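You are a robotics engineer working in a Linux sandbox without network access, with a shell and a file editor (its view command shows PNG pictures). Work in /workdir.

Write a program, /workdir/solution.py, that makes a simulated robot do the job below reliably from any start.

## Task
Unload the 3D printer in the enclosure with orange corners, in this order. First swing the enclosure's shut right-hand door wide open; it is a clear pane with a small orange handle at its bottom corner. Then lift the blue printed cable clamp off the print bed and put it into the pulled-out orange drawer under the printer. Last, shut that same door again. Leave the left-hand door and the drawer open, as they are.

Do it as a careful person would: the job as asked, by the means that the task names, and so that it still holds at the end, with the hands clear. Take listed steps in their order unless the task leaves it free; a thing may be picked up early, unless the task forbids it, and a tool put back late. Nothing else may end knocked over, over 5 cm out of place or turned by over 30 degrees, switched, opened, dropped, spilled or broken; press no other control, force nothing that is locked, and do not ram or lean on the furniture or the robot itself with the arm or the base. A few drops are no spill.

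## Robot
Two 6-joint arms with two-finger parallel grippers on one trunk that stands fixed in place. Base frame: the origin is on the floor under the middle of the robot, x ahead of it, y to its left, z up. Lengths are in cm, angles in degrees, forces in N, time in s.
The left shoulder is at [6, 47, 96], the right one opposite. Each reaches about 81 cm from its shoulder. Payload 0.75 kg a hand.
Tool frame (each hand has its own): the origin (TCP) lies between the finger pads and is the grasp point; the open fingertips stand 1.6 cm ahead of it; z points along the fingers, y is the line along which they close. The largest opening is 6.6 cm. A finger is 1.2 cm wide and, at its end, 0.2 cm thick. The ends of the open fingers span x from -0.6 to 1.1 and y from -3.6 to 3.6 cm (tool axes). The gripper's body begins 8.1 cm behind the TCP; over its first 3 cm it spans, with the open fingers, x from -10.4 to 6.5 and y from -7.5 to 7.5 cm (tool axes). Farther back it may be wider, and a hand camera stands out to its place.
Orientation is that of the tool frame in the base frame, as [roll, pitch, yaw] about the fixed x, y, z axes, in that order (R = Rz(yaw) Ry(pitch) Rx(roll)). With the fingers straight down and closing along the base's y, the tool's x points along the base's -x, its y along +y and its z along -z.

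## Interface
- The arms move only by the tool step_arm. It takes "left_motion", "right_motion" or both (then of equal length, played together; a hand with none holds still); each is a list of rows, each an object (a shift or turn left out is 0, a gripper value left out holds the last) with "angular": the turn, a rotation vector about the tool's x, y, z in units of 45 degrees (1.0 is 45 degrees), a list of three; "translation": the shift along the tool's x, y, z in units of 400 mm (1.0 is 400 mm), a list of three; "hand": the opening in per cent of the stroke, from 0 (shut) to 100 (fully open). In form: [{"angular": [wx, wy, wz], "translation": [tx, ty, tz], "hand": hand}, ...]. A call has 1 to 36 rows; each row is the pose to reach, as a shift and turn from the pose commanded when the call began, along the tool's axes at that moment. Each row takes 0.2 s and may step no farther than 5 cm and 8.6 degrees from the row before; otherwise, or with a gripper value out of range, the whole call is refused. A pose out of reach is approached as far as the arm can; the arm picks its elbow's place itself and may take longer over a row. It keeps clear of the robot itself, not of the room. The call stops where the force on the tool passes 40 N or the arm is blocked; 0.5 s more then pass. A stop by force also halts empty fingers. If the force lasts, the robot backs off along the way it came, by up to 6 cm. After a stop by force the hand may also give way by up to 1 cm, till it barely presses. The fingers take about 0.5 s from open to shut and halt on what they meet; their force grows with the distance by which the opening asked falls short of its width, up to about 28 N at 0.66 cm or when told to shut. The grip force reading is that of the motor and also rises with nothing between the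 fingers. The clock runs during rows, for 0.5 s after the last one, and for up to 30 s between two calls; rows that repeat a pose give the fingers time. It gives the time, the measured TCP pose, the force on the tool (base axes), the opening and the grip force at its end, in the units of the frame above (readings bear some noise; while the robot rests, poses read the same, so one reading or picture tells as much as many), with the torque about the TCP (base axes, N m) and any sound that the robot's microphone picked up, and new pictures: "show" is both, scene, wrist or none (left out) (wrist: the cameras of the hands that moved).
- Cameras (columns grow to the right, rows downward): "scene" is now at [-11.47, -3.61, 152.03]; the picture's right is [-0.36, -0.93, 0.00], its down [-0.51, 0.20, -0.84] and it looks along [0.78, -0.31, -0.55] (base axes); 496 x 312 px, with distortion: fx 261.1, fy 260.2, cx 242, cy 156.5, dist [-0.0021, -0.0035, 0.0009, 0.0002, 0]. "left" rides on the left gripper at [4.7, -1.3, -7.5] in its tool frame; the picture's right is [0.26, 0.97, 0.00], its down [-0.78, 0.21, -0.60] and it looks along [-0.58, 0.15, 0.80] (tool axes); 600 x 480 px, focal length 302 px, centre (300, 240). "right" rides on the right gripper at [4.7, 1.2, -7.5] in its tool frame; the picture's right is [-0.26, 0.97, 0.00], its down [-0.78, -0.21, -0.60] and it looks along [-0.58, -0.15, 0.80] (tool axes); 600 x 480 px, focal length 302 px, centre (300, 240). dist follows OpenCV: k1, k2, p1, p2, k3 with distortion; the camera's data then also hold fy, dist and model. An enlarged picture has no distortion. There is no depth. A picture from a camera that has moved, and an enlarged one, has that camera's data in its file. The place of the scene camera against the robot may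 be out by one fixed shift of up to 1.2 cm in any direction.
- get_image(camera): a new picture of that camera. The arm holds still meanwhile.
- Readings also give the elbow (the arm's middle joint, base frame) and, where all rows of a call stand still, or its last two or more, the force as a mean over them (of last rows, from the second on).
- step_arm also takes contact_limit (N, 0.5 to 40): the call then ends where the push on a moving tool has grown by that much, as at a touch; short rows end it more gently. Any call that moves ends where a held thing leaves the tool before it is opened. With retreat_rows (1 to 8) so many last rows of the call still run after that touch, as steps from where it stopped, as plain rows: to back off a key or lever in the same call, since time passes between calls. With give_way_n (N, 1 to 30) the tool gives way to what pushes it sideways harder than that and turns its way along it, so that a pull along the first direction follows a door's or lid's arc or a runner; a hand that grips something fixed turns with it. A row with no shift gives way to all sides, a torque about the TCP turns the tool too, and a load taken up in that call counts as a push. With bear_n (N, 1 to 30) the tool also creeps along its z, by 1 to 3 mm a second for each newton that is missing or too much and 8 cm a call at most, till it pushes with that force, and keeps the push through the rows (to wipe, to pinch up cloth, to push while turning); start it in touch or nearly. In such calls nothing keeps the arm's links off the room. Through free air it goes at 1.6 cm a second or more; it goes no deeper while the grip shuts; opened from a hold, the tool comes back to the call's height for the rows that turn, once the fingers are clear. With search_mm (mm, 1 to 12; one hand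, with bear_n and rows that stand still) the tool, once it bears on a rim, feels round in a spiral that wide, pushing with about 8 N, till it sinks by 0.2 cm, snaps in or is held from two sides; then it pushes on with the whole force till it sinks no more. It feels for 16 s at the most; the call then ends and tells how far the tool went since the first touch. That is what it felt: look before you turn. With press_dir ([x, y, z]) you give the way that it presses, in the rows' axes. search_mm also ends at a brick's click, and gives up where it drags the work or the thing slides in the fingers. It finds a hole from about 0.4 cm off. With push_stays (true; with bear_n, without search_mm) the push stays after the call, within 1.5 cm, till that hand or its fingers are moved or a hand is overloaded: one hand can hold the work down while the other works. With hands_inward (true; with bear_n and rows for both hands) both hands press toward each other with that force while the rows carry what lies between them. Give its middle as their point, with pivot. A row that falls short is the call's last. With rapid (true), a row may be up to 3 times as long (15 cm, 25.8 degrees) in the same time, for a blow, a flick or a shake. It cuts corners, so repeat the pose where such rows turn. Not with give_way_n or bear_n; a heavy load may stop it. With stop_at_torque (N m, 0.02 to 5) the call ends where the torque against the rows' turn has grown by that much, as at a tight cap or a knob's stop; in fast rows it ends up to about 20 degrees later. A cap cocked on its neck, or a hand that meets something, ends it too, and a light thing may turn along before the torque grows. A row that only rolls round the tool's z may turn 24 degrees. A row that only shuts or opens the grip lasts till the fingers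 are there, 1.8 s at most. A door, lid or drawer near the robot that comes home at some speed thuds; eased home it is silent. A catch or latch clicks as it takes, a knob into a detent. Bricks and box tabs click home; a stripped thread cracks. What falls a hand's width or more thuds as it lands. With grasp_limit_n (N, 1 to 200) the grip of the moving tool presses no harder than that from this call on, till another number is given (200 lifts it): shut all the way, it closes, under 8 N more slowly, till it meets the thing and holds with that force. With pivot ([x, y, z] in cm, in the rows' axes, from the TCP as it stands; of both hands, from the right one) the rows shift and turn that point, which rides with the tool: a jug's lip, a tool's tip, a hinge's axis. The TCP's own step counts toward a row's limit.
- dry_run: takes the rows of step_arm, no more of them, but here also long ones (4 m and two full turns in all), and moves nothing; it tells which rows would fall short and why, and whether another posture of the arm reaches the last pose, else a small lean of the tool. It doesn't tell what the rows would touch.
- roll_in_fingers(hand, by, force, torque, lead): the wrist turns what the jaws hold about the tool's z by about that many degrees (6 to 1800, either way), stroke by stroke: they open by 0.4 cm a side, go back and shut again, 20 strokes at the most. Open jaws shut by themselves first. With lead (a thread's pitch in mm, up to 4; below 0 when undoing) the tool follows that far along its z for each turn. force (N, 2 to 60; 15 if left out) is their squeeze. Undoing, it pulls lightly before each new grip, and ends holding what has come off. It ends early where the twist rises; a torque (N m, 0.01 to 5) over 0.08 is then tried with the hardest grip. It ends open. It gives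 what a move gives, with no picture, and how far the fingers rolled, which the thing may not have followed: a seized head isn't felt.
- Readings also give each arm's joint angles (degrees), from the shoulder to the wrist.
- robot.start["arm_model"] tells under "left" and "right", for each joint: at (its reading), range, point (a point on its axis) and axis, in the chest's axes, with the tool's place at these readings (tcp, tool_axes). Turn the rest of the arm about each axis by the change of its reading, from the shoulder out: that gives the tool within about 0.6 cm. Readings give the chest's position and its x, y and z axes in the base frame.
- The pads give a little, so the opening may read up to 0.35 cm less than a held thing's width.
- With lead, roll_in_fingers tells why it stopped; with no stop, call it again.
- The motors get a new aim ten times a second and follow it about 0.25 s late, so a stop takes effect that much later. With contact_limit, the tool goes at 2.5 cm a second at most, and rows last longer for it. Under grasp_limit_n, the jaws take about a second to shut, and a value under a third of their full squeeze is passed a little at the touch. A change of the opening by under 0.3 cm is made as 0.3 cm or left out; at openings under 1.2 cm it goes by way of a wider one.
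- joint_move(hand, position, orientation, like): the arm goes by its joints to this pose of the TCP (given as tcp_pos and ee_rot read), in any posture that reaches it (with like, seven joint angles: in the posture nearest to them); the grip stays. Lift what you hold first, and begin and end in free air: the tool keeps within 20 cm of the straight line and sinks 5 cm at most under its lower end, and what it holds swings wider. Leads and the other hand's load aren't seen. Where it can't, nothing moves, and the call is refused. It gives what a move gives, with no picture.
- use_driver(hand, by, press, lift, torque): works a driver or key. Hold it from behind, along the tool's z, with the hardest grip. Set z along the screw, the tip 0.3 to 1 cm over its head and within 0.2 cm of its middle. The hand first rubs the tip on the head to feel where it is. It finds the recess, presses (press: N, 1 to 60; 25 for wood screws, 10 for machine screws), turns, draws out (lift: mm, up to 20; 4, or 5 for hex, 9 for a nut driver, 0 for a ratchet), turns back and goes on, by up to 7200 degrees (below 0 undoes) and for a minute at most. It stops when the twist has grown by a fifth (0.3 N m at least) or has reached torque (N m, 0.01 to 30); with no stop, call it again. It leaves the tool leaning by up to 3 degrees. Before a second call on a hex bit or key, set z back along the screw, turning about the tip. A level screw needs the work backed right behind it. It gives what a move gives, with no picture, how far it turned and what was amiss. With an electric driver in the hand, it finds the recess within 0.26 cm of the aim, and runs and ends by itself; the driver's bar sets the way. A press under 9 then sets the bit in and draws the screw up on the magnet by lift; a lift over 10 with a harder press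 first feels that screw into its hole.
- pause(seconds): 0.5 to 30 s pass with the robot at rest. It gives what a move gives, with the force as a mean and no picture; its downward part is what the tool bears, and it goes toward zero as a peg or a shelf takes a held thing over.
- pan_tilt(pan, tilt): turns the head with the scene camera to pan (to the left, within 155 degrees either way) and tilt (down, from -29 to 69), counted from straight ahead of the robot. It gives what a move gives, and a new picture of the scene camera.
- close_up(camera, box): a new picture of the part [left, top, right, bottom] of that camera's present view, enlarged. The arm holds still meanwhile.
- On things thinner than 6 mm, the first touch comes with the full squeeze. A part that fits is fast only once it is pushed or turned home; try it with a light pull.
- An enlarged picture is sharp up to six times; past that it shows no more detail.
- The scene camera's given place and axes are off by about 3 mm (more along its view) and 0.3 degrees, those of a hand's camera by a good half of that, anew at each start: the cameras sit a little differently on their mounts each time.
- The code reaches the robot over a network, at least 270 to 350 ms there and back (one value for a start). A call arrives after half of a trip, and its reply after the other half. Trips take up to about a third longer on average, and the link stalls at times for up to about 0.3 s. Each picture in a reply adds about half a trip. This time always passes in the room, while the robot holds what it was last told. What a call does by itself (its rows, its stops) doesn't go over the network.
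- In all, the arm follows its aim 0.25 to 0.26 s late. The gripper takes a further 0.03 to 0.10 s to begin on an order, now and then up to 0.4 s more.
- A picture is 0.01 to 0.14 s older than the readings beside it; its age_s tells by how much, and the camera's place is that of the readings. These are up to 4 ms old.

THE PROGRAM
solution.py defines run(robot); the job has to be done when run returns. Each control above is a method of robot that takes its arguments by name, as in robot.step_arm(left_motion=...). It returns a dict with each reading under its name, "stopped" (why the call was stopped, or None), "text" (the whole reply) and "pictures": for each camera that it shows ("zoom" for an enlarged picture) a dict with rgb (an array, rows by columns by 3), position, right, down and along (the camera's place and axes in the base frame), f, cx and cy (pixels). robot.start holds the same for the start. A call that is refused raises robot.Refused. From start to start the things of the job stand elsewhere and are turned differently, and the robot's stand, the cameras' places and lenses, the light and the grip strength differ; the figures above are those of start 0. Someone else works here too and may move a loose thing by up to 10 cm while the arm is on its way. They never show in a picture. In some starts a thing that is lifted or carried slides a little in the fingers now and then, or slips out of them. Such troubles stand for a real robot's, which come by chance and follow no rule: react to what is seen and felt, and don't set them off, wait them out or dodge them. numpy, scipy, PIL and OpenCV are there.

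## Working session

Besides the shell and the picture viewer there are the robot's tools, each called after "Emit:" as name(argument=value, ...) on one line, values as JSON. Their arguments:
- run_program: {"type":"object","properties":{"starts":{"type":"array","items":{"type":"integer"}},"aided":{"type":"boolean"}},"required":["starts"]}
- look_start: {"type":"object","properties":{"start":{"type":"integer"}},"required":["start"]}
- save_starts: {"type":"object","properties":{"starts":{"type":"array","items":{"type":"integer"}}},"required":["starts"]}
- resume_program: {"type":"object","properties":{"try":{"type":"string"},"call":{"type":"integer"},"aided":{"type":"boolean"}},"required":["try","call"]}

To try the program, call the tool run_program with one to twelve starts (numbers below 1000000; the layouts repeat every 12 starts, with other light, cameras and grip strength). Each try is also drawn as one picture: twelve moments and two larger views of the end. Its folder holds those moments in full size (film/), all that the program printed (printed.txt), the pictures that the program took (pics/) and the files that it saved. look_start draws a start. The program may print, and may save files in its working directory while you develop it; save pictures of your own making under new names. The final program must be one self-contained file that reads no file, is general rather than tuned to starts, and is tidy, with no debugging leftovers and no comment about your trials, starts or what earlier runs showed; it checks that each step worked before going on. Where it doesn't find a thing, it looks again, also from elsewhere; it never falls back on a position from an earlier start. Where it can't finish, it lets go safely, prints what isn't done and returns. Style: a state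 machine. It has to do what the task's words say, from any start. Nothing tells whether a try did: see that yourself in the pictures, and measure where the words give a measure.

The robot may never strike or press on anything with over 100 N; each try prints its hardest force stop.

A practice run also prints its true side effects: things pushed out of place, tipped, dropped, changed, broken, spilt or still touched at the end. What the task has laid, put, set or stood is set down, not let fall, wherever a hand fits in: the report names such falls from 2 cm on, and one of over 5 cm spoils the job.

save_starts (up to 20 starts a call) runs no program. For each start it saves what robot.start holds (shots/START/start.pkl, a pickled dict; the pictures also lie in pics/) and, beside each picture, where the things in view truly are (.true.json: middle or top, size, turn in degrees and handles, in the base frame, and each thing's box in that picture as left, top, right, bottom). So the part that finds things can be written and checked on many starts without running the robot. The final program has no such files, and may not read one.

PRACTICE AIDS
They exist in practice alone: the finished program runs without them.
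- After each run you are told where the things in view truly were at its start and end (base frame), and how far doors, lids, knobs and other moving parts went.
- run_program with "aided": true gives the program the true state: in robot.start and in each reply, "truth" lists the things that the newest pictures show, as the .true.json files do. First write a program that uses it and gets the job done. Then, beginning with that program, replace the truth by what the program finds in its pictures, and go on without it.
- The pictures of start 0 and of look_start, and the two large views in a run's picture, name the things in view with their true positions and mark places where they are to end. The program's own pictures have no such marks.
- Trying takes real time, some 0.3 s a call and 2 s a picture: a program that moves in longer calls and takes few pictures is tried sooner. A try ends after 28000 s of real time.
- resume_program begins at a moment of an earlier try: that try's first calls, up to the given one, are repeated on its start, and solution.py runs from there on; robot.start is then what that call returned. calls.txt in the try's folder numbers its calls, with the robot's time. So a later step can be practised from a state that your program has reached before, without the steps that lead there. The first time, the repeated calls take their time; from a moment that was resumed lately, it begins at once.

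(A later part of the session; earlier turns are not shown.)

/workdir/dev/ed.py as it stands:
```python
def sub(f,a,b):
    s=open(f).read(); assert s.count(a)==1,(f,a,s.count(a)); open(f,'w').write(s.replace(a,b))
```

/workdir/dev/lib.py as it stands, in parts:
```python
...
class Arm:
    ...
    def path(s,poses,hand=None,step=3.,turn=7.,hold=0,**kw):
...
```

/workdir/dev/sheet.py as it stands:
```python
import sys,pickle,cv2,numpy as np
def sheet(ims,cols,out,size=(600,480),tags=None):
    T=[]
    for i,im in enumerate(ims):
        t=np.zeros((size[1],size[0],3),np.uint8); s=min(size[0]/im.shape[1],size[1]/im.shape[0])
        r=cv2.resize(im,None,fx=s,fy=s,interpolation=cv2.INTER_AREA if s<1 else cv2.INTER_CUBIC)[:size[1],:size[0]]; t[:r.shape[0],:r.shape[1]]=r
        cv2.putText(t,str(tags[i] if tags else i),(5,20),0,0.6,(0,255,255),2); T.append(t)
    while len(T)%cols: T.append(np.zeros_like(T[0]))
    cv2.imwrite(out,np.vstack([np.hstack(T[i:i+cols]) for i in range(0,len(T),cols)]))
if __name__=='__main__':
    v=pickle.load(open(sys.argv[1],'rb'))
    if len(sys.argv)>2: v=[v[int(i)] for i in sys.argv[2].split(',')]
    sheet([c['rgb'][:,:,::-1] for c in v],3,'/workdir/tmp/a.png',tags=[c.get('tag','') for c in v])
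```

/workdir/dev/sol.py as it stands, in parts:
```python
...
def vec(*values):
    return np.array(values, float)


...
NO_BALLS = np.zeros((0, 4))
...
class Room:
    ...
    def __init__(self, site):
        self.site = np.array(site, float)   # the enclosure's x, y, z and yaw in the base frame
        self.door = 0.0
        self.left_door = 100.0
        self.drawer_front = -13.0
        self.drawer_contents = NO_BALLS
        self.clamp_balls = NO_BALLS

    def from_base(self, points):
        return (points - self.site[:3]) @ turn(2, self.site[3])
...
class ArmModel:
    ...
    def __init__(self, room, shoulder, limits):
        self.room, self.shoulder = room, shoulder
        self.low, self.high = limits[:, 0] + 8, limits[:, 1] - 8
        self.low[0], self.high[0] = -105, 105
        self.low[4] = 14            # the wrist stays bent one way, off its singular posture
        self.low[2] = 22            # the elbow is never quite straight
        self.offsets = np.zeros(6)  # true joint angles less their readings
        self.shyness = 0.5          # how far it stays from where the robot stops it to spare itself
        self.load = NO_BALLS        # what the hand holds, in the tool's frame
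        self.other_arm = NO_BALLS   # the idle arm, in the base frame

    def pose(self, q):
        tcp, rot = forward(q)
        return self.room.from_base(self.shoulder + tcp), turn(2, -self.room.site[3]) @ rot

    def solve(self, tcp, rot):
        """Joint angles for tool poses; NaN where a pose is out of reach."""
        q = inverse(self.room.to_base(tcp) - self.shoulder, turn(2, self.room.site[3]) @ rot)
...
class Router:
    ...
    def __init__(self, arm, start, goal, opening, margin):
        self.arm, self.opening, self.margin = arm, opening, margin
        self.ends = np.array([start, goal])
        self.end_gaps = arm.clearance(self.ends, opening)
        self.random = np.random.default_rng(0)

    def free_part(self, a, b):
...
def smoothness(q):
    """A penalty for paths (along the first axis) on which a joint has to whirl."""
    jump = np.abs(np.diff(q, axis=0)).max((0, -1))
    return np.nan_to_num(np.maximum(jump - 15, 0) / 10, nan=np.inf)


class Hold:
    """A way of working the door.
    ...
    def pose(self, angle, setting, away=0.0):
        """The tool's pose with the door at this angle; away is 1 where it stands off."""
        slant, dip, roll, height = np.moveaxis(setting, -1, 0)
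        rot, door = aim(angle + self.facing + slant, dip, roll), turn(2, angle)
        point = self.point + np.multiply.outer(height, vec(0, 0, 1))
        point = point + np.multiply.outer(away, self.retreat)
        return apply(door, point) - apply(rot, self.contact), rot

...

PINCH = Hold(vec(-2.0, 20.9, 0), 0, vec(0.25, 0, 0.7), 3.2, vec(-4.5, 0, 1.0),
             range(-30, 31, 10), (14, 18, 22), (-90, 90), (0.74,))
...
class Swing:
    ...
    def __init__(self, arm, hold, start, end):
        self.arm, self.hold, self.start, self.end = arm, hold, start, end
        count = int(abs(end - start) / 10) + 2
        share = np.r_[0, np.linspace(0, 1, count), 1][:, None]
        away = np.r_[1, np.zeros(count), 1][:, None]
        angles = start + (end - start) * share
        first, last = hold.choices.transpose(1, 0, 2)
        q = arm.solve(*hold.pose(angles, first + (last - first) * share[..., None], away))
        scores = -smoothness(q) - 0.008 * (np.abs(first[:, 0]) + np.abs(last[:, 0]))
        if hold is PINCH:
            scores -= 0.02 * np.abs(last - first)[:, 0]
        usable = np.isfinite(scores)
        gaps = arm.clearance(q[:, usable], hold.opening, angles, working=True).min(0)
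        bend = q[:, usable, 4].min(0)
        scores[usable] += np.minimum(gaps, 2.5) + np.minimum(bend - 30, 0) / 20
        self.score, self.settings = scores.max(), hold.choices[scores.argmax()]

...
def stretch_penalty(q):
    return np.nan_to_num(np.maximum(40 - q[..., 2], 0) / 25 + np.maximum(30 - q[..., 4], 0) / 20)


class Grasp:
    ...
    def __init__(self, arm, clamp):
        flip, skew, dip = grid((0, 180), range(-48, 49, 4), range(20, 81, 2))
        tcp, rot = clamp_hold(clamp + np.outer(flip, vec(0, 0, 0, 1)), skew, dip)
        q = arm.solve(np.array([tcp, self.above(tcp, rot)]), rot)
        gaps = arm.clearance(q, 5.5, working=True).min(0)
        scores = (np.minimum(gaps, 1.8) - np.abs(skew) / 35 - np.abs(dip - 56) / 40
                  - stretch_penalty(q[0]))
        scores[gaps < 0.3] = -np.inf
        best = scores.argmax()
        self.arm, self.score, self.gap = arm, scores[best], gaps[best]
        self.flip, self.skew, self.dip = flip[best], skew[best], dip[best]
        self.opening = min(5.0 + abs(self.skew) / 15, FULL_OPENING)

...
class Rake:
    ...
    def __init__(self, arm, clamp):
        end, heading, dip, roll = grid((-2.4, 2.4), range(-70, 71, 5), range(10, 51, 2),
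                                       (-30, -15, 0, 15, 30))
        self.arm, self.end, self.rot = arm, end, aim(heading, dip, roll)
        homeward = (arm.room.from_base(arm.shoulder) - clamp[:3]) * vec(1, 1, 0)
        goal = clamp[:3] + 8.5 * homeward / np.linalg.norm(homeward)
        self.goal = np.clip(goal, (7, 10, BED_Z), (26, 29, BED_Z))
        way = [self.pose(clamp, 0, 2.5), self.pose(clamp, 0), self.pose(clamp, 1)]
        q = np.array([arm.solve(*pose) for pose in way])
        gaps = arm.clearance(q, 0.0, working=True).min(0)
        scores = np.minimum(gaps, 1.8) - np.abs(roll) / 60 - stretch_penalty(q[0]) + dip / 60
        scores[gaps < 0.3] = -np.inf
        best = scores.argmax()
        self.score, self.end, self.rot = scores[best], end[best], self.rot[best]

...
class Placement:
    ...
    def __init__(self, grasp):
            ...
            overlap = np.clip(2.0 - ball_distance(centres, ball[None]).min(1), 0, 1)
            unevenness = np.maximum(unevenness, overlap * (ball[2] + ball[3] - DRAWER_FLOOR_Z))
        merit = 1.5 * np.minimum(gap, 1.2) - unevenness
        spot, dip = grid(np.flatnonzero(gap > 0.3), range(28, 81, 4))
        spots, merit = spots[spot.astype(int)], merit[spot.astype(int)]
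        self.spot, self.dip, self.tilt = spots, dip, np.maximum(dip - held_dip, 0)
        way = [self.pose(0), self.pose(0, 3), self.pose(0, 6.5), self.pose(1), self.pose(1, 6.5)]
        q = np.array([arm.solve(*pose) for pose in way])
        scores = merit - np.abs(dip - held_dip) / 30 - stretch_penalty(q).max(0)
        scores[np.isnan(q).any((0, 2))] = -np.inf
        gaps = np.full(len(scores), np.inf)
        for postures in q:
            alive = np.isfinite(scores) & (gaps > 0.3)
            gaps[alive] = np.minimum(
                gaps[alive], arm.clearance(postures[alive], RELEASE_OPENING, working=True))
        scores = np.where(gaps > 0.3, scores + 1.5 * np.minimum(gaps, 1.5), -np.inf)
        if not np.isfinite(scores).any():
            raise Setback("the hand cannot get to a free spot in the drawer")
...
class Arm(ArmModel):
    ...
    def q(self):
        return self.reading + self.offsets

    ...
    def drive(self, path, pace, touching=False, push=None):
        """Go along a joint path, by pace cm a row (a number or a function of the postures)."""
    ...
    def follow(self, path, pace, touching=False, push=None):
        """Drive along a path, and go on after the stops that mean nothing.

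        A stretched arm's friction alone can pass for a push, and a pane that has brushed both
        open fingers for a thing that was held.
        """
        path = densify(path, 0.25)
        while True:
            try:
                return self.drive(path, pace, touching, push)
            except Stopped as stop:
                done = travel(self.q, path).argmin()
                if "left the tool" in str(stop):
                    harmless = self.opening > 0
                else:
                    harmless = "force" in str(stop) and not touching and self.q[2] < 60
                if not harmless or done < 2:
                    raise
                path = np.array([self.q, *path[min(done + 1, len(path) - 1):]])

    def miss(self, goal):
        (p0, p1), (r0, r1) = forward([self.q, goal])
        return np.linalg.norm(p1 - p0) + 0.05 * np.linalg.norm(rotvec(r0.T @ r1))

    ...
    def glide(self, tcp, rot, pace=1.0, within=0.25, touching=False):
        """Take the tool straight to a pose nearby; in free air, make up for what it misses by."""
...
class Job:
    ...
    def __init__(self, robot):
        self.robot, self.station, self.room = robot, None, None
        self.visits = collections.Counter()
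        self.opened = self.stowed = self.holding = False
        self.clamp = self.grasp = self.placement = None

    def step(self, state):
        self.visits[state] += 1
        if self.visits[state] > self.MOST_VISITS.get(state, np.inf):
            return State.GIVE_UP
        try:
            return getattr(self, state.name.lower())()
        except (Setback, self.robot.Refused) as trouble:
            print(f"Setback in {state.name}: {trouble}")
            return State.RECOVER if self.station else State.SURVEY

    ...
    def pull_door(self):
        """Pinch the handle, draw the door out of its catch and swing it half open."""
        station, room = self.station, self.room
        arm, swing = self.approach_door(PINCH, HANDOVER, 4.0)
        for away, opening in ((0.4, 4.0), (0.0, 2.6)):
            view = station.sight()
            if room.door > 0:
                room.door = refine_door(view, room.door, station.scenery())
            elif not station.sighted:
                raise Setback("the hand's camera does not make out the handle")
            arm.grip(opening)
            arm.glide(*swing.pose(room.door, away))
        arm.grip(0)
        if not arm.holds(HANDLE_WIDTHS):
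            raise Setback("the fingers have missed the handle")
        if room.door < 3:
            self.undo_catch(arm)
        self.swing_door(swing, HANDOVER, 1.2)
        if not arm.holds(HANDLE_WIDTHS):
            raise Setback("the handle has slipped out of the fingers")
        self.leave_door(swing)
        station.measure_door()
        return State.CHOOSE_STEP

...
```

```bash
cd /workdir; for f in runs/01[789]*/log.txt runs/02[459]*/log.txt; do echo -n "${f:5:12} "; awk '/grip 2.6/{on=1;next} on&&/p=/{n++; l=$0} on&&/grip 0|STOP/{print n, l, "|", $0; exit}' $f | sed 's/ e=.*F=/ F=/; s/  */ /g' | cut -c1-130; done; cd dev; python show.py 29:145 8,9
```

```text
017_start0/l 1 38 r p=[-2.78 21.13 0.94] miss=[-0.13 -0.02 -0.06] F=[-13. -21. 3.] w=2.6 | 39 grip 0 -> 1.2
017_start4/l 1 36 l p=[-2.54 21.14 0.96] miss=[ 0.11 -0.01 -0.04] F=[-7. 4. 1.] w=2.6 | 38 grip 0 -> 1.23
017_start5/l 1 34 r p=[-2.59 21.21 1.02] miss=[ 0.01 -0.05 0.02] F=[-13. -28. 2.] w=2.59 | 36 grip 0 -> 1.22
017_start6/l 4 40 r p=[-2.95 21.36 0.99] miss=[-0.27 0.32 -0.02] F=[-11. -5. 4.] w=2.61 | 42 grip 0 -> 1.23
017_start7/l 3 60 r p=[-2.81 21.03 0.86] miss=[-0.12 0.12 -0.14] F=[10. 29. -5.] w=2.6 | 62 grip 0 -> 1.23
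017_start8/l 4 50 r p=[-2.72 20.84 0.78] miss=[-0.03 -0.05 -0.23] F=[ 7. 22. -6.] w=2.6 | 52 grip 0 -> 1.25
018_start1/l 1 35 l p=[-2.76 21.01 1.01] miss=[-0.07 -0.03 0. ] F=[-11. 6. 3.] w=2.6 | 37 grip 0 -> 1.18 
018_start10/ 1 37 l p=[-2.75 21.05 1.03] miss=[-0.1 -0.1 0.03] F=[-10. 7. 2.] w=2.58 | 39 grip 0 -> 1.16 
018_start11/ 1 39 r p=[-2.72 20.96 1.03] miss=[-0.03 0.07 0.03] F=[-10. -22. 2.] w=2.58 | 40 grip 0 -> 1.22 
018_start2/l 1 43 r p=[-2.56 21.23 1.08] miss=[ 0.03 -0.03 0.08] F=[-12. -24. 1.] w=2.59 | 45 grip 0 -> 1.12 
018_start3/l 2 35 r p=[-2.54 21.21 0.8 ] miss=[ 0.05 -0.05 -0.21] F=[-11. -25. 2.] w=2.58 | 36 grip 0 -> 1.12 
018_start9/l 1 37 l p=[-2.65 21.2 0.89] miss=[ 0. 0.05 -0.12] F=[-10. 8. 3.] w=2.59 | 39 grip 0 -> 1.15 
019_start11/ 1 38 r p=[-2.71 20.95 0.98] miss=[-0.01 0.06 -0.02] F=[-11. -22. 2.] w=2.58 | 40 grip 0 -> 1.22 
019_start12/ 1 34 r p=[-2.7 21.22 0.91] miss=[-0.06 0.07 -0.09] F=[-12. -23. 3.] w=2.58 | 36 grip 0 -> 1.22 
019_start14/ 1 34 r p=[-2.51 21.23 1.07] miss=[ 0.09 -0.02 0.07] F=[-11. -24. 2.] w=2.6 | 36 grip 0 -> 1.15 
019_start15/ 1 38 r p=[-2.68 21.34 0.84] miss=[-0.08 0.08 -0.16] F=[-10. -25. 2.] w=2.59 | 39 grip 0 -> 1.22 
019_start17/ 1 34 r p=[-2.62 21.22 1. ] miss=[-0.03 -0.04 -0.01] F=[-14. -26. 2.] w=2.6 | 35 grip 0 -> 1.2 
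019_start18/ 4 41 r p=[-2.92 21.27 0.86] miss=[-0.23 0.24 -0.14] F=[-8. -4. 2.] w=2.56 | 43 grip 0 -> 1.22 
019_start19/ 3 49 r p=[-2.68 21.06 1.09] miss=[0.02 0.15 0.09] F=[-7. -8. 7.] w=2.69 | 50 grip 0 -> 1.99 
019_start20/ 4 45 r p=[-2.98 21.06 0.99] miss=[-0.29 0.17 -0.02] F=[-16. 3. 10.] w=2.64 | 47 grip 0 -> 1.25 
024_start29/ 4 38 r p=[-2.69 21.45 1.1 ] miss=[-0.09 0.19 0.1 ] F=[-5. 9. 6.] w=2.6 | 40 grip 0 -> 1.22 
024_start32/ 4 37 r p=[-2.74 21.52 1.16] miss=[-0.14 0.26 0.16] F=[-5. 3. 6.] w=2.58 | 38 grip 0 -> 1.22 
025_start36/ 1 34 r p=[-2.7 21.09 0.88] miss=[-0.02 -0.06 -0.03] F=[-12. -20. 3.] w=2.6 | 35 grip 0 -> 0.95 
025_start38/ 1 35 r p=[-2.49 21.35 1.03] miss=[0.11 0.09 0.03] F=[-12. -24. 1.] w=2.6 | 37 grip 0 -> 1.17 
025_start44/ 1 37 r p=[-2.88 20.91 1.06] miss=[-0.18 0.02 0.06] F=[-11. -20. 3.] w=2.6 | 39 grip 0 -> 1.22 
029_start103 4 51 r p=[-3.04 21.26 1.12] miss=[-0.35 0.35 0.12] F=[ 5. 26. -11.] w=2.5 | 52 grip 0 -> 1.29 
029_start117 1 37 l p=[-2.7 21.2 0.99] miss=[-0.05 0.05 -0.01] F=[-10. 9. 3.] w=2.61 | 39 grip 0 -> 1.16 
029_start124 1 36 l p=[-2.62 21.2 0.97] miss=[ 0.03 0.05 -0.03] F=[-10. 6. 3.] w=2.59 | 37 grip 0 -> 1.22 
029_start134 1 34 r p=[-2.68 21.19 0.93] miss=[-0.04 0.04 -0.07] F=[-12. -20. 2.] w=2.59 | 36 grip 0 -> 1.22 
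029_start145 1 30 l p=[-2.93 20.45 1.09] miss=[-0.33 -0.09 0.09] F=[-30. 11. 7.] w=2.58 | 31 STOP stopped in row 3 (left hand): the force on th
029_start170 1 37 r p=[-2.49 21.31 1.09] miss=[0.11 0.05 0.09] F=[-13. -26. 1.] w=2.59 | 38 grip 0 -> 1.2 
029_start176 4 49 r p=[-2.97 21.05 1.03] miss=[-0.28 0.17 0.02] F=[-14. 3. 9.] w=2.66 | 50 STOP stopped in row 1 (right hand): the force on the
029_start189 1 37 l p=[-2.74 21.2 0.9 ] miss=[-0.09 0.05 -0.1 ] F=[-10. 8. 3.] w=2.6 | 38 grip 0 -> 1.22 
```

View /workdir/tmp/a.png

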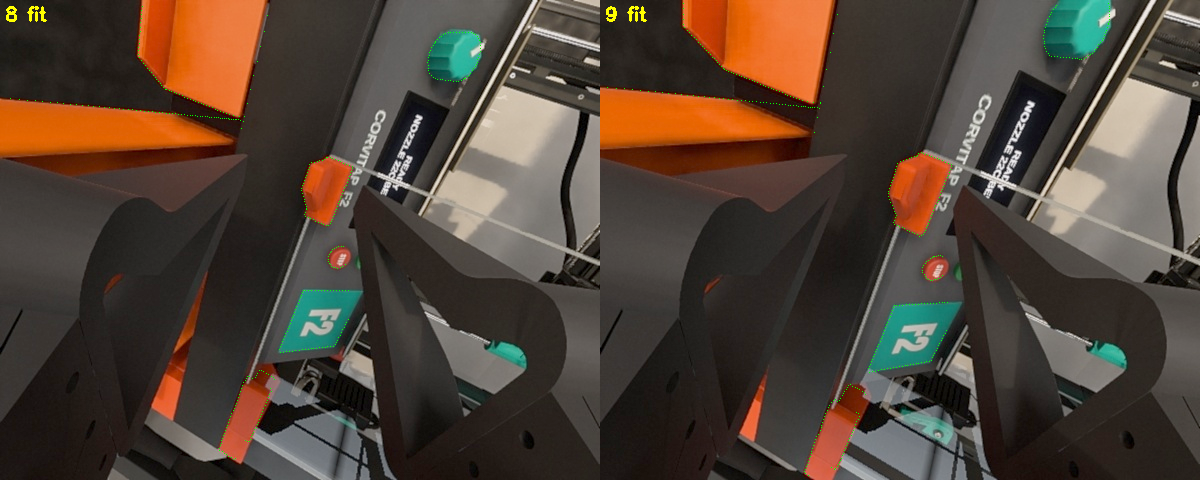

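```bash
cd /workdir/dev; python - <<'EOF'
from ed import sub
sub('p3.py', "PINCH = Hold(vec(-2.0, 20.9, 0)", "PINCH = Hold(vec(-2.15, 20.9, 0)")
sub('p6.py', "            arm.glide(*swing.pose(room.door, away))\n", "            arm.glide(*swing.pose(room.door, away), touching=away == 0)\n")
sub('p4.py', '''harmless = "force" in str(stop) and not touching and self.q[2] < 60''', '''harmless = "force" in str(stop) and push is None and self.q[2] < 60''')
sub('p4.py', '''                if not harmless or done < 2:
                    raise
''', '''                if touching and self.miss(path[-1]) < 0.6:
                    return
                if not harmless or done < 2:
                    raise
''')
sub('p4.py', "                return self.drive(path, pace, touching, push)\n", "                self.drive(path, pace, touching, push)\n                return\n")
sub('p4.py', '''        open fingers for a thing that was held.
''', '''        open fingers for a thing that was held. A move into touch may be stopped at its very end.
''')
sub('p1.py', "        self.clamp_balls = NO_BALLS\n\n    def from_base", "        self.clamp_balls = NO_BALLS\n\n    def from_base")
sub('p1.py', '''        self.other_arm = NO_BALLS   # the idle arm, in the base frame
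''', '''        self.other_arm = NO_BALLS   # the idle arm, in the base frame
        self.doubt = 0.0            # grows while a step keeps failing
        self.random = np.random.default_rng(0)

    def waver(self, scores):
        """The scores of plans, blurred by doubt so that one that fails is not repeated for ever."""
        return scores + self.random.normal(0, self.doubt, len(scores))
''')
sub('p3.py', "        self.random = np.random.default_rng(0)\n", "        self.random = arm.random\n")
sub('p3.py', "        scores = -smoothness(q) - 0.008 * (np.abs(first[:, 0]) + np.abs(last[:, 0]))\n", "        scores = arm.waver(-smoothness(q) - 0.008 * (np.abs(first[:, 0]) + np.abs(last[:, 0])))\n")
sub('p3.py', """        scores = (np.minimum(gaps, 1.8) - np.abs(skew) / 35 - np.abs(dip - 56) / 40
                  - stretch_penalty(q[0]))
""", """        scores = arm.waver(np.minimum(gaps, 1.8) - np.abs(skew) / 35 - np.abs(dip - 56) / 40
                           - stretch_penalty(q[0]))
""")
sub('p3.py', "        scores = np.minimum(gaps, 1.8) - np.abs(roll) / 60 - stretch_penalty(q[0]) + dip / 60\n", "        scores = arm.waver(np.minimum(gaps, 1.8) + (dip - abs(roll)) / 60 - stretch_penalty(q[0]))\n")
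sub('p3.py', "        scores = merit - np.abs(dip - held_dip) / 30 - stretch_penalty(q).max(0)\n", "        scores = arm.waver(merit - np.abs(dip - held_dip) / 30 - stretch_penalty(q).max(0))\n")
sub('p6.py', """        self.visits = collections.Counter()
""", """        self.visits, self.setbacks = collections.Counter(), collections.Counter()
""")
sub('p6.py', """        try:
            return getattr(self, state.name.lower())()
        except (Setback, self.robot.Refused) as trouble:
""", """        for arm in self.station.arms if self.station else []:
            arm.doubt = 0.15 * max(self.setbacks[state] - 1, 0)
        try:
            return getattr(self, state.name.lower())()
        except (Setback, self.robot.Refused) as trouble:
            self.setbacks[state] += 1
""")
EOF
./build.sh dbg.py; awk 'length>100' sol.py; python -c "import sol"; sed -n '/PICK_CLAMP/,/SWING_BACK/p' ../runs/029_start124/log.txt | grep -v " fit \| calib" | cut -c1-170 | head -50
```

```text
  113 == PICK_CLAMP  TRUE clamp [17.1 28.   7.5] yaw -64 tilt 0 door 128.7
  113   grasp left score 1.4 gap 1.8 skew 0 dip 70
  113   grasp right score -inf gap -inf skew -48 dip 20
  113   place [ -6.11  12.    -9.9  -64.  ] score 4.0 gap 1.5 dip 68 tilt 0 cpu 3.0
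  121   grip 5.0 -> 5.0 
  121   route 14 len 121 gap 1.8 cpu 0.6
  128   l p=[16.28 30.99 13.69] miss=[ 0.34  0.11 -0.3 ] e=29 up=1 trim=[-0.25 -0.1   0.19] F=[-23.   2.  -8.] w=5.0 
  128   clamp [ 17.2   28.1    6.5  114.37] -> [ 17.2   28.1    6.5  114.37] overlap 0.00 -> 0.00  TRUE clamp [ 9.  22.8  7.5] yaw -64 tilt 0 door 128.7
  128 PRINT Setback in PICK_CLAMP: the clamp is no longer where it was
  128 == RECOVER  TRUE clamp [ 9.  22.8  7.5] yaw -64 tilt 0 door 128.7
  130   grip 6.5 -> 6.52 
  130   setting 20 128.22
  130   door 128.3  TRUE clamp [ 9.  22.8  7.5] yaw -64 tilt 0 door 128.7
  130   route 13 len 140 gap 1.6 cpu 0.6
  139   l p=[-24.26  41.68  19.56] miss=[-0.44 -0.23  0.42] e=115 up=0 trim=[ 0.19  0.13 -0.22] F=[ 4. -3. -6.] w=6.52 
  139   setting 22 128.23
  139   door 128.2  TRUE clamp [ 9.  22.8  7.5] yaw -64 tilt 0 door 128.7
  139 == FIND_CLAMP  TRUE clamp [ 9.  22.8  7.5] yaw -64 tilt 0 door 128.7
  139   sightings 24 [array([ 8.87, 22.84,  6.5 ])]
  139   clamp [  8.87  22.84   6.5  120.  ] -> [  9.04  22.86   6.5  116.58] overlap 0.87 -> 0.93  TRUE clamp [ 9.  22.8  7.5] yaw -64 tilt 0 door 128.7
  139   setting 26 -12.62
  139 == PICK_CLAMP  TRUE clamp [ 9.  22.8  7.5] yaw -64 tilt 0 door 128.7
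  139   grasp left score 1.8 gap 2.1 skew 0 dip 56
  139   grasp right score -inf gap -inf skew -48 dip 20
  139   place [ -6.12  12.    -9.9  -64.  ] score 3.6 gap 1.5 dip 68 tilt 12 cpu 3.1
  147   grip 5.0 -> 5.0 
  147   route 10 len 74 gap 3.2 cpu 0.2
  152   l p=[ 8.   26.3  13.46] miss=[ 0.65  0.04 -0.3 ] e=81 up=1 trim=[-0.46  0.1   0.08] F=[-15.   2.  -5.] w=5.0 
  152   clamp [  9.04  22.86   6.5  116.58] -> [  9.04  22.8    6.57 115.83] overlap 0.85 -> 0.87  TRUE clamp [ 9.  22.8  7.5] yaw -64 tilt 0 door 128.7
  155   l p=[ 7.4  25.51 11.38] miss=[-0.32 -0.01  0.33] e=87 up=0 trim=[-0.18  0.11  0.01] F=[18. -1.  4.] w=5.0 
  156   l p=[ 7.54 25.34 11.1 ] miss=[-0.18 -0.18  0.06] e=87 up=1 trim=[ 0.06  0.23 -0.01] F=[-14.   3.  -4.] w=5.0 
  158   l p=[ 7.73 25.71 10.99] miss=[ 0.01  0.19 -0.06] e=86 up=1 trim=[0.05 0.03 0.04] F=[-16.   2.  -6.] w=5.0 
  158   clamp [  9.04  22.8    6.57 115.83] -> [  8.99  22.77   6.6  116.19] overlap 0.86 -> 0.85  TRUE clamp [ 9.  22.8  7.5] yaw -64 tilt 0 door 128.7
  160   l p=[ 7.88 24.99  8.71] miss=[-0.05  0.07 -0.08] e=89 up=1 trim=[0.05 0.03 0.04] F=[2. 1. 7.] w=5.0 T
  162   grip 0 -> 2.41 
  164   l p=[ 7.33 26.41 13.96] miss=[0.02 0.23 0.1 ] e=82 up=0 trim=[ 0.02 -0.2   0.01] F=[-0. -2. -8.] w=2.41 
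  164 == STOW_CLAMP  TRUE clamp [ 8.4 24.2 12.7] yaw -62 tilt 0 door 128.7
  164   route 12 len 48 gap 3.2 cpu 0.4
  168   l p=[-6.98 13.77 -0.03] miss=[-0.02  0.05 -0.09] e=113 up=1 trim=[ 0.05 -0.25  0.1 ] F=[ 2. -1.  5.] w=2.41 
  170   l p=[-6.85 13.6   0.27] miss=[ 0.1  -0.12  0.21] e=111 up=1 trim=[-0.09 -0.16 -0.12] F=[-11.   8.  -3.] w=2.41 
  172   l p=[-6.94 13.55  0.04] miss=[ 0.01 -0.17 -0.01] e=112 up=0 trim=[-0.1   0.01 -0.11] F=[11. -9. -0.] w=2.41 
  175   l p=[-6.98 13.69 -5.58] miss=[-0.03 -0.03 -0.14] e=117 up=1 trim=[-0.07  0.04  0.03] F=[ 2. -2.  6.] w=2.41 
  177   l p=[-6.93 13.94 -7.2 ] miss=[ 0.16 -0.06  0.41] e=118 up=1 trim=[-0.07  0.04  0.03] F=[ 1. -1. 10.] w=2.38 T
  179   grip 3.4 -> 3.38 
  182   l p=[-7.15 14.2  -1.14] miss=[-0.06  0.2  -0.03] e=114 up=0 trim=[ 0.01 -0.14  0.03] F=[  1.  -1. -10.] w=3.38 
  182 == FIND_CLAMP  TRUE clamp [-5.8 11.8 -9. ] yaw -64 tilt 0 door 128.7
  182   route 7 len 74 gap 3.2 cpu 0.1
  187   l p=[-23.77  42.26  19.05] miss=[-0.22  0.06 -0.09] e=115 up=0 trim=[ 0.24 -0.2   0.12] F=[7. 2. 8.] w=3.38 
  187   sightings 32 [array([-5.6 , 11.79, -9.9 ])]
  187   clamp [ -5.6   11.79  -9.9  120.  ] -> [ -5.91  11.8   -9.9  116.95] overlap 0.65 -> 0.65  TRUE clamp [-5.8 11.8 -9. ] yaw -64 tilt 0 door 128.7
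```

Emit:
run_program(starts=[145,205,206,207,208,209,210,211,212,214,215,216], aided=true)

```text
start 145: the program ran to its end; ended at 228 s after 84 calls; force stops 0; side effects: none; picture: runs/030_start145/film.png
truly, at the start (base frame, cm): orange enclosure right door middle [49.4, 21.1, 114.6], turned to 0.0 degrees (shut 0.0, open 130.0); blue cable clamp middle [63.2, 23.1, 100.5], turned -140.0 degrees; orange tool drawer middle [45.3, 22.6, 84.0], slid to 13.0 (shut 0.0, open 16.0); orange enclosure left door middle [39.1, 57.4, 114.6], turned to 105.0 degrees (shut 0.0, open 130.0); black enclosure right door middle [54.0, -57.0, 123.0], turned to 0.0 degrees (shut 0.0, open 130.0); black enclosure left door middle [44.3, -21.1, 123.0], turned to 99.0 degrees (shut 0.0, open 130.0); black enclosure printer stop key middle [56.3, -52.0, 100.3], slid to -0.0 (shut 0.0, open 0.2); black enclosure printer dial middle [56.9, -39.8, 101.4], turned to -50.0 degrees (shut -50.0, open 50.0); black enclosure printer start key middle [57.8, -52.0, 101.9], slid to -0.0 (shut 0.0, open 0.2); orange enclosure printer dial middle [52.7, 38.4, 96.9], turned to -50.0 degrees (shut -50.0, open 50.0); orange enclosure printer start key middle [53.6, 26.2, 97.4], slid to -0.0 (shut 0.0, open 0.2); orange enclosure printer stop key middle [52.1, 26.2, 95.8], slid to -0.0 (shut 0.0, open 0.2); orange enclosure power button middle [49.0, 57.7, 97.9], slid to -0.0 (shut 0.0, open 0.3); black enclosure power button middle [53.6, -20.0, 102.6], slid to -0.0 (shut 0.0, open 0.3); hex key middle [41.0, 22.8, 83.3], turned -86.0 degrees; stubby screwdriver middle [47.5, 22.8, 84.7], turned -95.0 degrees
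truly, at the end (base frame, cm): orange enclosure right door middle [49.4, 21.1, 114.6], turned to 0.0 degrees (shut 0.0, open 130.0); blue cable clamp middle [43.1, 23.7, 84.0], turned -162.0 degrees; orange tool drawer middle [45.2, 22.6, 84.0], slid to 13.11 (shut 0.0, open 16.0); orange enclosure left door middle [39.1, 57.4, 114.6], turned to 105.0 degrees (shut 0.0, open 130.0); orange enclosure power button middle [49.0, 57.7, 97.9], slid to -0.0 (shut 0.0, open 0.3); black enclosure left door middle [44.3, -21.1, 123.0], turned to 99.0 degrees (shut 0.0, open 130.0); black enclosure right door middle [54.0, -57.0, 123.0], turned to 0.0 degrees (shut 0.0, open 130.0); orange enclosure printer dial middle [52.7, 38.4, 96.9], turned to -50.0 degrees (shut -50.0, open 50.0); black enclosure printer stop key middle [56.3, -52.0, 100.3], slid to -0.0 (shut 0.0, open 0.2); black enclosure printer dial middle [56.9, -39.8, 101.4], turned to -50.0 degrees (shut -50.0, open 50.0); black enclosure printer start key middle [57.8, -52.0, 101.9], slid to -0.0 (shut 0.0, open 0.2); hex key middle [40.9, 22.8, 83.3], turned -86.0 degrees; black enclosure power button middle [53.6, -20.0, 102.6], slid to -0.0 (shut 0.0, open 0.3)
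truly, parts that move: orange enclosure right door turns from 0 (shut) to 130 (open) degrees: 0 at the start, 0 to 128.1 on the way, 0 at the end; orange tool drawer slides from 0 (shut) to 160 (open) mm: 130 at the start, 130 to 131.1 on the way, 131.1 at the end; orange enclosure left door turns from 0 (shut) to 130 (open) degrees: 105 at the start, 105 to 105 on the way, 105 at the end; black enclosure right door turns from 0 (shut) to 130 (open) degrees: 0 at the start, 0 to 0 on the way, 0 at the end; black enclosure left door turns from 0 (shut) to 130 (open) degrees: 99 at the start, 99 to 99 on the way, 99 at the end; black enclosure printer stop key slides from 0 (shut) to 2 (open) mm: -0 at the start, -0 to -0 on the way, -0 at the end; black enclosure printer dial turns from -50 (shut) to 50 (open) degrees: -50 at the start, -50 to -50 on the way, -50 at the end; black enclosure printer start key slides from 0 (shut) to 2 (open) mm: -0 at the start, -0 to -0 on the way, -0 at the end
227 Done: the clamp is in the drawer and the door is shut.

start 205: the program ran to its end; ended at 262 s after 95 calls; force stops 0; side effects: none; picture: runs/030_start205/film.png
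truly, at the start (base frame, cm): orange enclosure right door middle [49.4, 21.1, 114.6], turned to 0.0 degrees (shut 0.0, open 130.0); blue cable clamp middle [63.2, 23.1, 100.5], turned -140.0 degrees; orange tool drawer middle [45.3, 22.6, 84.0], slid to 13.0 (shut 0.0, open 16.0); black enclosure right door middle [54.0, -57.0, 123.0], turned to 0.0 degrees (shut 0.0, open 130.0); orange enclosure left door middle [39.1, 57.4, 114.6], turned to 105.0 degrees (shut 0.0, open 130.0); black enclosure left door middle [44.3, -21.1, 123.0], turned to 99.0 degrees (shut 0.0, open 130.0); black enclosure printer stop key middle [56.3, -52.0, 100.3], slid to -0.0 (shut 0.0, open 0.2); black enclosure printer dial middle [56.9, -39.8, 101.4], turned to -50.0 degrees (shut -50.0, open 50.0); black enclosure printer start key middle [57.8, -52.0, 101.9], slid to -0.0 (shut 0.0, open 0.2); orange enclosure printer stop key middle [52.1, 26.2, 95.8], slid to -0.0 (shut 0.0, open 0.2); orange enclosure printer start key middle [53.6, 26.2, 97.4], slid to -0.0 (shut 0.0, open 0.2); orange enclosure printer dial middle [52.7, 38.4, 96.9], turned to -50.0 degrees (shut -50.0, open 50.0); hex key middle [41.0, 22.8, 83.3], turned -86.0 degrees; black enclosure power button middle [53.6, -20.0, 102.6], slid to -0.0 (shut 0.0, open 0.3); stubby screwdriver middle [47.5, 22.8, 84.7], turned -95.0 degrees; orange enclosure power button middle [49.0, 57.7, 97.9], slid to -0.0 (shut 0.0, open 0.3)
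truly, at the end (base frame, cm): orange enclosure right door middle [49.4, 21.1, 114.6], turned to 0.0 degrees (shut 0.0, open 130.0); blue cable clamp middle [43.1, 23.2, 84.0], turned -163.0 degrees; orange tool drawer middle [45.2, 22.6, 84.0], slid to 13.15 (shut 0.0, open 16.0); orange enclosure left door middle [39.1, 57.4, 114.6], turned to 105.0 degrees (shut 0.0, open 130.0); orange enclosure power button middle [49.0, 57.7, 97.9], slid to -0.0 (shut 0.0, open 0.3); black enclosure right door middle [54.0, -57.0, 123.0], turned to 0.0 degrees (shut 0.0, open 130.0); black enclosure left door middle [44.3, -21.1, 123.0], turned to 99.0 degrees (shut 0.0, open 130.0); orange enclosure printer dial middle [52.7, 38.4, 96.9], turned to -50.0 degrees (shut -50.0, open 50.0); black enclosure printer stop key middle [56.3, -52.0, 100.3], slid to -0.0 (shut 0.0, open 0.2); black enclosure printer dial middle [56.9, -39.8, 101.4], turned to -50.0 degrees (shut -50.0, open 50.0); black enclosure printer start key middle [57.8, -52.0, 101.9], slid to -0.0 (shut 0.0, open 0.2); hex key middle [40.9, 22.8, 83.3], turned -86.0 degrees; black enclosure power button middle [53.6, -20.0, 102.6], slid to -0.0 (shut 0.0, open 0.3)
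truly, parts that move: orange enclosure right door turns from 0 (shut) to 130 (open) degrees: 0 at the start, 0 to 128.6 on the way, 0 at the end; orange tool drawer slides from 0 (shut) to 160 (open) mm: 130 at the start, 130 to 131.5 on the way, 131.5 at the end; black enclosure right door turns from 0 (shut) to 130 (open) degrees: 0 at the start, 0 to 0 on the way, 0 at the end; orange enclosure left door turns from 0 (shut) to 130 (open) degrees: 105 at the start, 105 to 105 on the way, 105 at the end; black enclosure left door turns from 0 (shut) to 130 (open) degrees: 99 at the start, 99 to 99 on the way, 99 at the end; black enclosure printer stop key slides from 0 (shut) to 2 (open) mm: -0 at the start, -0 to -0 on the way, -0 at the end; black enclosure printer dial turns from -50 (shut) to 50 (open) degrees: -50 at the start, -50 to -50 on the way, -50 at the end; black enclosure printer start key slides from 0 (shut) to 2 (open) mm: -0 at the start, -0 to -0 on the way, -0 at the end
126 Setback in PICK_CLAMP: the clamp is no longer where it was
261 Done: the clamp is in the drawer and the door is shut.

start 206: the program ran to its end; ended at 249 s after 85 calls; force stops 0; side effects: none; picture: runs/030_start206/film.png
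truly, at the start (base frame, cm): orange enclosure right door middle [49.4, -8.9, 114.6], turned to 0.0 degrees (shut 0.0, open 130.0); blue cable clamp middle [58.0, 8.4, 100.5], turned -108.0 degrees; orange tool drawer middle [45.3, -7.4, 84.0], slid to 13.0 (shut 0.0, open 16.0); orange enclosure left door middle [39.1, 27.4, 114.6], turned to 105.0 degrees (shut 0.0, open 130.0); orange enclosure power button middle [49.0, 27.7, 97.9], slid to -0.0 (shut 0.0, open 0.3); hex key middle [41.0, -7.2, 83.3], turned -86.0 degrees; black enclosure left door middle [44.3, -51.1, 123.0], turned to 99.0 degrees (shut 0.0, open 130.0); stubby screwdriver middle [47.5, -7.2, 84.7], turned -95.0 degrees; orange enclosure printer dial middle [52.7, 8.4, 96.9], turned to -50.0 degrees (shut -50.0, open 50.0); black enclosure power button middle [53.6, -50.0, 102.6], slid to -0.0 (shut 0.0, open 0.3); textured steel sheet middle [65.2, -0.1, 99.5], turned -90.0 degrees; orange enclosure print bed middle [66.0, -0.1, 98.9], slid to -15.0 (shut -15.0, open 5.0); pink nozzle label middle [56.4, -47.4, 136.6], turned -90.0 degrees
truly, at the end (base frame, cm): orange enclosure right door middle [49.4, -8.9, 114.6], turned to 0.0 degrees (shut 0.0, open 130.0); blue cable clamp middle [43.2, -6.8, 84.0], turned -162.0 degrees; orange tool drawer middle [45.3, -7.4, 84.0], slid to 13.0 (shut 0.0, open 16.0); black enclosure left door middle [44.3, -51.1, 123.0], turned to 99.0 degrees (shut 0.0, open 130.0); orange enclosure left door middle [39.1, 27.4, 114.6], turned to 105.0 degrees (shut 0.0, open 130.0); black enclosure power button middle [53.6, -50.0, 102.6], slid to -0.0 (shut 0.0, open 0.3); orange enclosure power button middle [49.0, 27.7, 97.9], slid to -0.0 (shut 0.0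, open 0.3); pink nozzle label middle [56.4, -47.4, 136.6], turned -90.0 degrees; black enclosure printer dial middle [56.9, -69.8, 101.4], turned to -50.0 degrees (shut -50.0, open 50.0)
truly, parts that move: orange enclosure right door turns from 0 (shut) to 130 (open) degrees: 0 at the start, 0 to 127.8 on the way, 0 at the end; orange tool drawer slides from 0 (shut) to 160 (open) mm: 130 at the start, 130 to 130 on the way, 130 at the end; orange enclosure left door turns from 0 (shut) to 130 (open) degrees: 105 at the start, 105 to 105 on the way, 105 at the end; orange enclosure power button slides from 0 (shut) to 3 (open) mm: -0 at the start, -0 to -0 on the way, -0 at the end; black enclosure left door turns from 0 (shut) to 130 (open) degrees: 99 at the start, 99 to 99 on the way, 99 at the end; orange enclosure printer dial turns from -50 (shut) to 50 (open) degrees: -50 at the start, -50 to -50 on the way, -50 at the end; black enclosure power button slides from 0 (shut) to 3 (open) mm: -0 at the start, -0 to -0 on the way, -0 at the end; orange enclosure print bed slides from -150 (shut) to 50 (open) mm: -150 at the start, -150 to -150 on the way, -150 at the end
248 Done: the clamp is in the drawer and the door is shut.

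start 207: the program ran to its end; ended at 230 s after 85 calls; force stops 0; side effects: none; picture: runs/030_start207/film.png
truly, at the start (base frame, cm): orange enclosure right door middle [49.4, -8.9, 114.6], turned to 0.0 degrees (shut 0.0, open 130.0); blue cable clamp middle [58.9, -4.6, 100.5], turned -43.0 degrees; orange tool drawer middle [45.3, -7.4, 84.0], slid to 13.0 (shut 0.0, open 16.0); orange enclosure left door middle [39.1, 27.4, 114.6], turned to 105.0 degrees (shut 0.0, open 130.0); orange enclosure power button middle [49.0, 27.7, 97.9], slid to -0.0 (shut 0.0, open 0.3); black enclosure left door middle [44.3, -51.1, 123.0], turned to 99.0 degrees (shut 0.0, open 130.0); hex key middle [41.0, -7.2, 83.3], turned -86.0 degrees; stubby screwdriver middle [47.5, -7.2, 84.7], turned -95.0 degrees; black enclosure power button middle [53.6, -50.0, 102.6], slid to -0.0 (shut 0.0, open 0.3); orange enclosure printer dial middle [52.7, 8.4, 96.9], turned to -50.0 degrees (shut -50.0, open 50.0); pink nozzle label middle [56.4, -47.4, 136.6], turned -90.0 degrees
truly, at the end (base frame, cm): orange enclosure right door middle [49.4, -8.9, 114.6], turned to 0.0 degrees (shut 0.0, open 130.0); blue cable clamp middle [43.3, -2.9, 84.0], turned -32.0 degrees; orange tool drawer middle [45.3, -7.4, 84.0], slid to 13.0 (shut 0.0, open 16.0); orange enclosure left door middle [39.1, 27.4, 114.6], turned to 105.0 degrees (shut 0.0, open 130.0); black enclosure left door middle [44.3, -51.1, 123.0], turned to 99.0 degrees (shut 0.0, open 130.0); black enclosure power button middle [53.6, -50.0, 102.6], slid to -0.0 (shut 0.0, open 0.3); orange enclosure power button middle [49.0, 27.7, 97.9], slid to -0.0 (shut 0.0, open 0.3); black enclosure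 printer dial middle [56.8, -69.8, 101.4], turned to -50.0 degrees (shut -50.0, open 50.0)
truly, parts that move: orange enclosure right door turns from 0 (shut) to 130 (open) degrees: 0 at the start, 0 to 126.9 on the way, 0 at the end; orange tool drawer slides from 0 (shut) to 160 (open) mm: 130 at the start, 130 to 130 on the way, 130 at the end; orange enclosure left door turns from 0 (shut) to 130 (open) degrees: 105 at the start, 105 to 105 on the way, 105 at the end; orange enclosure power button slides from 0 (shut) to 3 (open) mm: -0 at the start, -0 to -0 on the way, -0 at the end; black enclosure left door turns from 0 (shut) to 130 (open) degrees: 99 at the start, 99 to 99 on the way, 99 at the end; black enclosure power button slides from 0 (shut) to 3 (open) mm: -0 at the start, -0 to -0 on the way, -0 at the end; orange enclosure printer dial turns from -50 (shut) to 50 (open) degrees: -50 at the start, -50 to -50 on the way, -50 at the end; black enclosure printer dial turns from -50 (shut) to 50 (open) degrees: -50 at the start, -50 to -50 on the way, -50 at the end
230 Done: the clamp is in the drawer and the door is shut.

start 208: the program ran to its end; ended at 253 s after 86 calls; force stops 0; side effects: none; picture: runs/030_start208/film.png
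truly, at the start (base frame, cm): orange enclosure right door middle [44.4, 16.1, 114.6], turned to 0.0 degrees (shut 0.0, open 130.0); blue cable clamp middle [61.5, 33.4, 100.5], turned -154.0 degrees; orange tool drawer middle [40.3, 17.6, 84.0], slid to 13.0 (shut 0.0, open 16.0); black enclosure left door middle [39.3, -26.1, 123.0], turned to 99.0 degrees (shut 0.0, open 130.0); orange enclosure left door middle [34.1, 52.4, 114.6], turned to 105.0 degrees (shut 0.0, open 130.0); black enclosure right door middle [49.0, -62.0, 123.0], turned to 0.0 degrees (shut 0.0, open 130.0); black enclosure printer dial middle [51.9, -44.8, 101.4], turned to -50.0 degrees (shut -50.0, open 50.0); orange enclosure printer dial middle [47.7, 33.4, 96.9], turned to -50.0 degrees (shut -50.0, open 50.0); orange enclosure printer start key middle [48.6, 21.2, 97.4], slid to -0.0 (shut 0.0, open 0.2); orange enclosure printer stop key middle [47.1, 21.2, 95.8], slid to -0.0 (shut 0.0, open 0.2); black enclosure printer stop key middle [51.3, -57.0, 100.3], slid to -0.0 (shut 0.0, open 0.2); black enclosure printer start key middle [52.8, -57.0, 101.9], slid to -0.0 (shut 0.0, open 0.2); black enclosure power button middle [48.6, -25.0, 102.6], slid to -0.0 (shut 0.0, open 0.3); orange enclosure power button middle [44.0, 52.7, 97.9], slid to -0.0 (shut 0.0, open 0.3); textured steel sheet middle [60.2, 24.9, 99.5], turned -90.0 degrees; orange enclosure print bed middle [61.0, 24.9, 98.9], slid to -15.0 (shut -15.0, open 5.0)
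truly, at the end (base frame, cm): orange enclosure right door middle [44.4, 16.1, 114.6], turned to -0.0 degrees (shut 0.0, open 130.0); blue cable clamp middle [38.2, 21.3, 84.0], turned -25.0 degrees; orange tool drawer middle [40.3, 17.6, 84.0], slid to 13.0 (shut 0.0, open 16.0); orange enclosure left door middle [34.1, 52.4, 114.6], turned to 105.0 degrees (shut 0.0, open 130.0); orange enclosure power button middle [44.0, 52.7, 97.9], slid to -0.0 (shut 0.0, open 0.3); black enclosure left door middle [39.3, -26.1, 123.0], turned to 99.0 degrees (shut 0.0, open 130.0); black enclosure printer dial middle [51.9, -44.8, 101.4], turned to -50.0 degrees (shut -50.0, open 50.0); orange enclosure printer dial middle [47.7, 33.4, 96.9], turned to -50.0 degrees (shut -50.0, open 50.0); black enclosure right door middle [49.0, -62.0, 123.0], turned to 0.0 degrees (shut 0.0, open 130.0); black enclosure printer stop key middle [51.3, -57.0, 100.3], slid to -0.0 (shut 0.0, open 0.2); black enclosure printer start key middle [52.8, -57.0, 101.9], slid to -0.0 (shut 0.0, open 0.2); black enclosure power button middle [48.6, -25.0, 102.6], slid to -0.0 (shut 0.0, open 0.3); hex key middle [36.0, 17.8, 83.3], turned -86.0 degrees; stubby screwdriver middle [42.5, 17.8, 84.7], turned -95.0 degrees; orange nozzle drawer middle [53.3, 35.5, 84.0], slid to 0.0 (shut 0.0, open 16.0)
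truly, parts that move: orange enclosure right door turns from 0 (shut) to 130 (open) degrees: 0 at the start, 0 to 128.6 on the way, -0 at the end; orange tool drawer slides from 0 (shut) to 160 (open) mm: 130 at the start, 130 to 130 on the way, 130 at the end; black enclosure left door turns from 0 (shut) to 130 (open) degrees: 99 at the start, 99 to 99 on the way, 99 at the end; orange enclosure left door turns from 0 (shut) to 130 (open) degrees: 105 at the start, 105 to 105 on the way, 105 at the end; black enclosure right door turns from 0 (shut) to 130 (open) degrees: 0 at the start, 0 to 0 on the way, 0 at the end; black enclosure printer dial turns from -50 (shut) to 50 (open) degrees: -50 at the start, -50 to -50 on the way, -50 at the end; orange enclosure printer dial turns from -50 (shut) to 50 (open) degrees: -50 at the start, -50 to -50 on the way, -50 at the end; orange enclosure printer start key slides from 0 (shut) to 2 (open) mm: -0 at the start, -0 to -0 on the way, -0 at the end
252 Done: the clamp is in the drawer and the door is shut.

start 209: the program ran to its end; ended at 247 s after 88 calls; force stops 0; side effects: none; picture: runs/030_start209/film.png
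truly, at the start (base frame, cm): orange enclosure right door middle [49.4, -8.9, 114.6], turned to 0.0 degrees (shut 0.0, open 130.0); blue cable clamp middle [55.9, 6.4, 100.5], turned -127.0 degrees; orange tool drawer middle [45.3, -7.4, 84.0], slid to 13.0 (shut 0.0, open 16.0); orange enclosure left door middle [39.1, 27.4, 114.6], turned to 105.0 degrees (shut 0.0, open 130.0); orange enclosure power button middle [49.0, 27.7, 97.9], slid to -0.0 (shut 0.0, open 0.3); black enclosure left door middle [44.3, -51.1, 123.0], turned to 99.0 degrees (shut 0.0, open 130.0); hex key middle [41.0, -7.2, 83.3], turned -86.0 degrees; stubby screwdriver middle [47.5, -7.2, 84.7], turned -95.0 degrees; orange enclosure printer dial middle [52.7, 8.4, 96.9], turned to -50.0 degrees (shut -50.0, open 50.0); black enclosure power button middle [53.6, -50.0, 102.6], slid to -0.0 (shut 0.0, open 0.3); pink nozzle label middle [56.4, -47.4, 136.6], turned -90.0 degrees; textured steel sheet middle [65.2, -0.1, 99.5], turned -90.0 degrees; orange enclosure print bed middle [66.0, -0.1, 98.9], slid to -15.0 (shut -15.0, open 5.0)
truly, at the end (base frame, cm): orange enclosure right door middle [49.4, -8.9, 114.6], turned to 0.0 degrees (shut 0.0, open 130.0); blue cable clamp middle [43.4, -7.8, 84.0], turned -162.0 degrees; orange tool drawer middle [45.3, -7.4, 84.0], slid to 13.0 (shut 0.0, open 16.0); black enclosure left door middle [44.3, -51.1, 123.0], turned to 99.0 degrees (shut 0.0, open 130.0); orange enclosure left door middle [39.1, 27.4, 114.6], turned to 105.0 degrees (shut 0.0, open 130.0); black enclosure power button middle [53.6, -50.0, 102.6], slid to -0.0 (shut 0.0, open 0.3); orange enclosure power button middle [49.0, 27.7, 97.9], slid to -0.0 (shut 0.0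, open 0.3); pink nozzle label middle [56.4, -47.4, 136.6], turned -90.0 degrees; black enclosure printer dial middle [56.8, -69.8, 101.4], turned to -50.0 degrees (shut -50.0, open 50.0)
truly, parts that move: orange enclosure right door turns from 0 (shut) to 130 (open) degrees: 0 at the start, 0 to 127.6 on the way, 0 at the end; orange tool drawer slides from 0 (shut) to 160 (open) mm: 130 at the start, 130 to 130 on the way, 130 at the end; orange enclosure left door turns from 0 (shut) to 130 (open) degrees: 105 at the start, 105 to 105 on the way, 105 at the end; orange enclosure power button slides from 0 (shut) to 3 (open) mm: -0 at the start, -0 to -0 on the way, -0 at the end; black enclosure left door turns from 0 (shut) to 130 (open) degrees: 99 at the start, 99 to 99 on the way, 99 at the end; orange enclosure printer dial turns from -50 (shut) to 50 (open) degrees: -50 at the start, -50 to -50 on the way, -50 at the end; black enclosure power button slides from 0 (shut) to 3 (open) mm: -0 at the start, -0 to -0 on the way, -0 at the end; orange enclosure print bed slides from -150 (shut) to 50 (open) mm: -150 at the start, -150 to -150 on the way, -150 at the end
247 Done: the clamp is in the drawer and the door is shut.

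start 210: the program ran to its end; ended at 220 s after 79 calls; force stops 0; side effects: none; picture: runs/030_start210/film.png
truly, at the start (base frame, cm): orange enclosure right door middle [49.4, -3.9, 114.6], turned to 0.0 degrees (shut 0.0, open 130.0); blue cable clamp middle [60.0, 3.2, 100.5], turned -66.0 degrees; orange tool drawer middle [45.3, -2.4, 84.0], slid to 13.0 (shut 0.0, open 16.0); orange enclosure left door middle [39.1, 32.4, 114.6], turned to 105.0 degrees (shut 0.0, open 130.0); orange enclosure power button middle [49.0, 32.7, 97.9], slid to -0.0 (shut 0.0, open 0.3); hex key middle [41.0, -2.2, 83.3], turned -86.0 degrees; black enclosure left door middle [44.3, -46.1, 123.0], turned to 99.0 degrees (shut 0.0, open 130.0); stubby screwdriver middle [47.5, -2.2, 84.7], turned -95.0 degrees; orange enclosure printer dial middle [52.7, 13.4, 96.9], turned to -50.0 degrees (shut -50.0, open 50.0); black enclosure power button middle [53.6, -45.0, 102.6], slid to -0.0 (shut 0.0, open 0.3)
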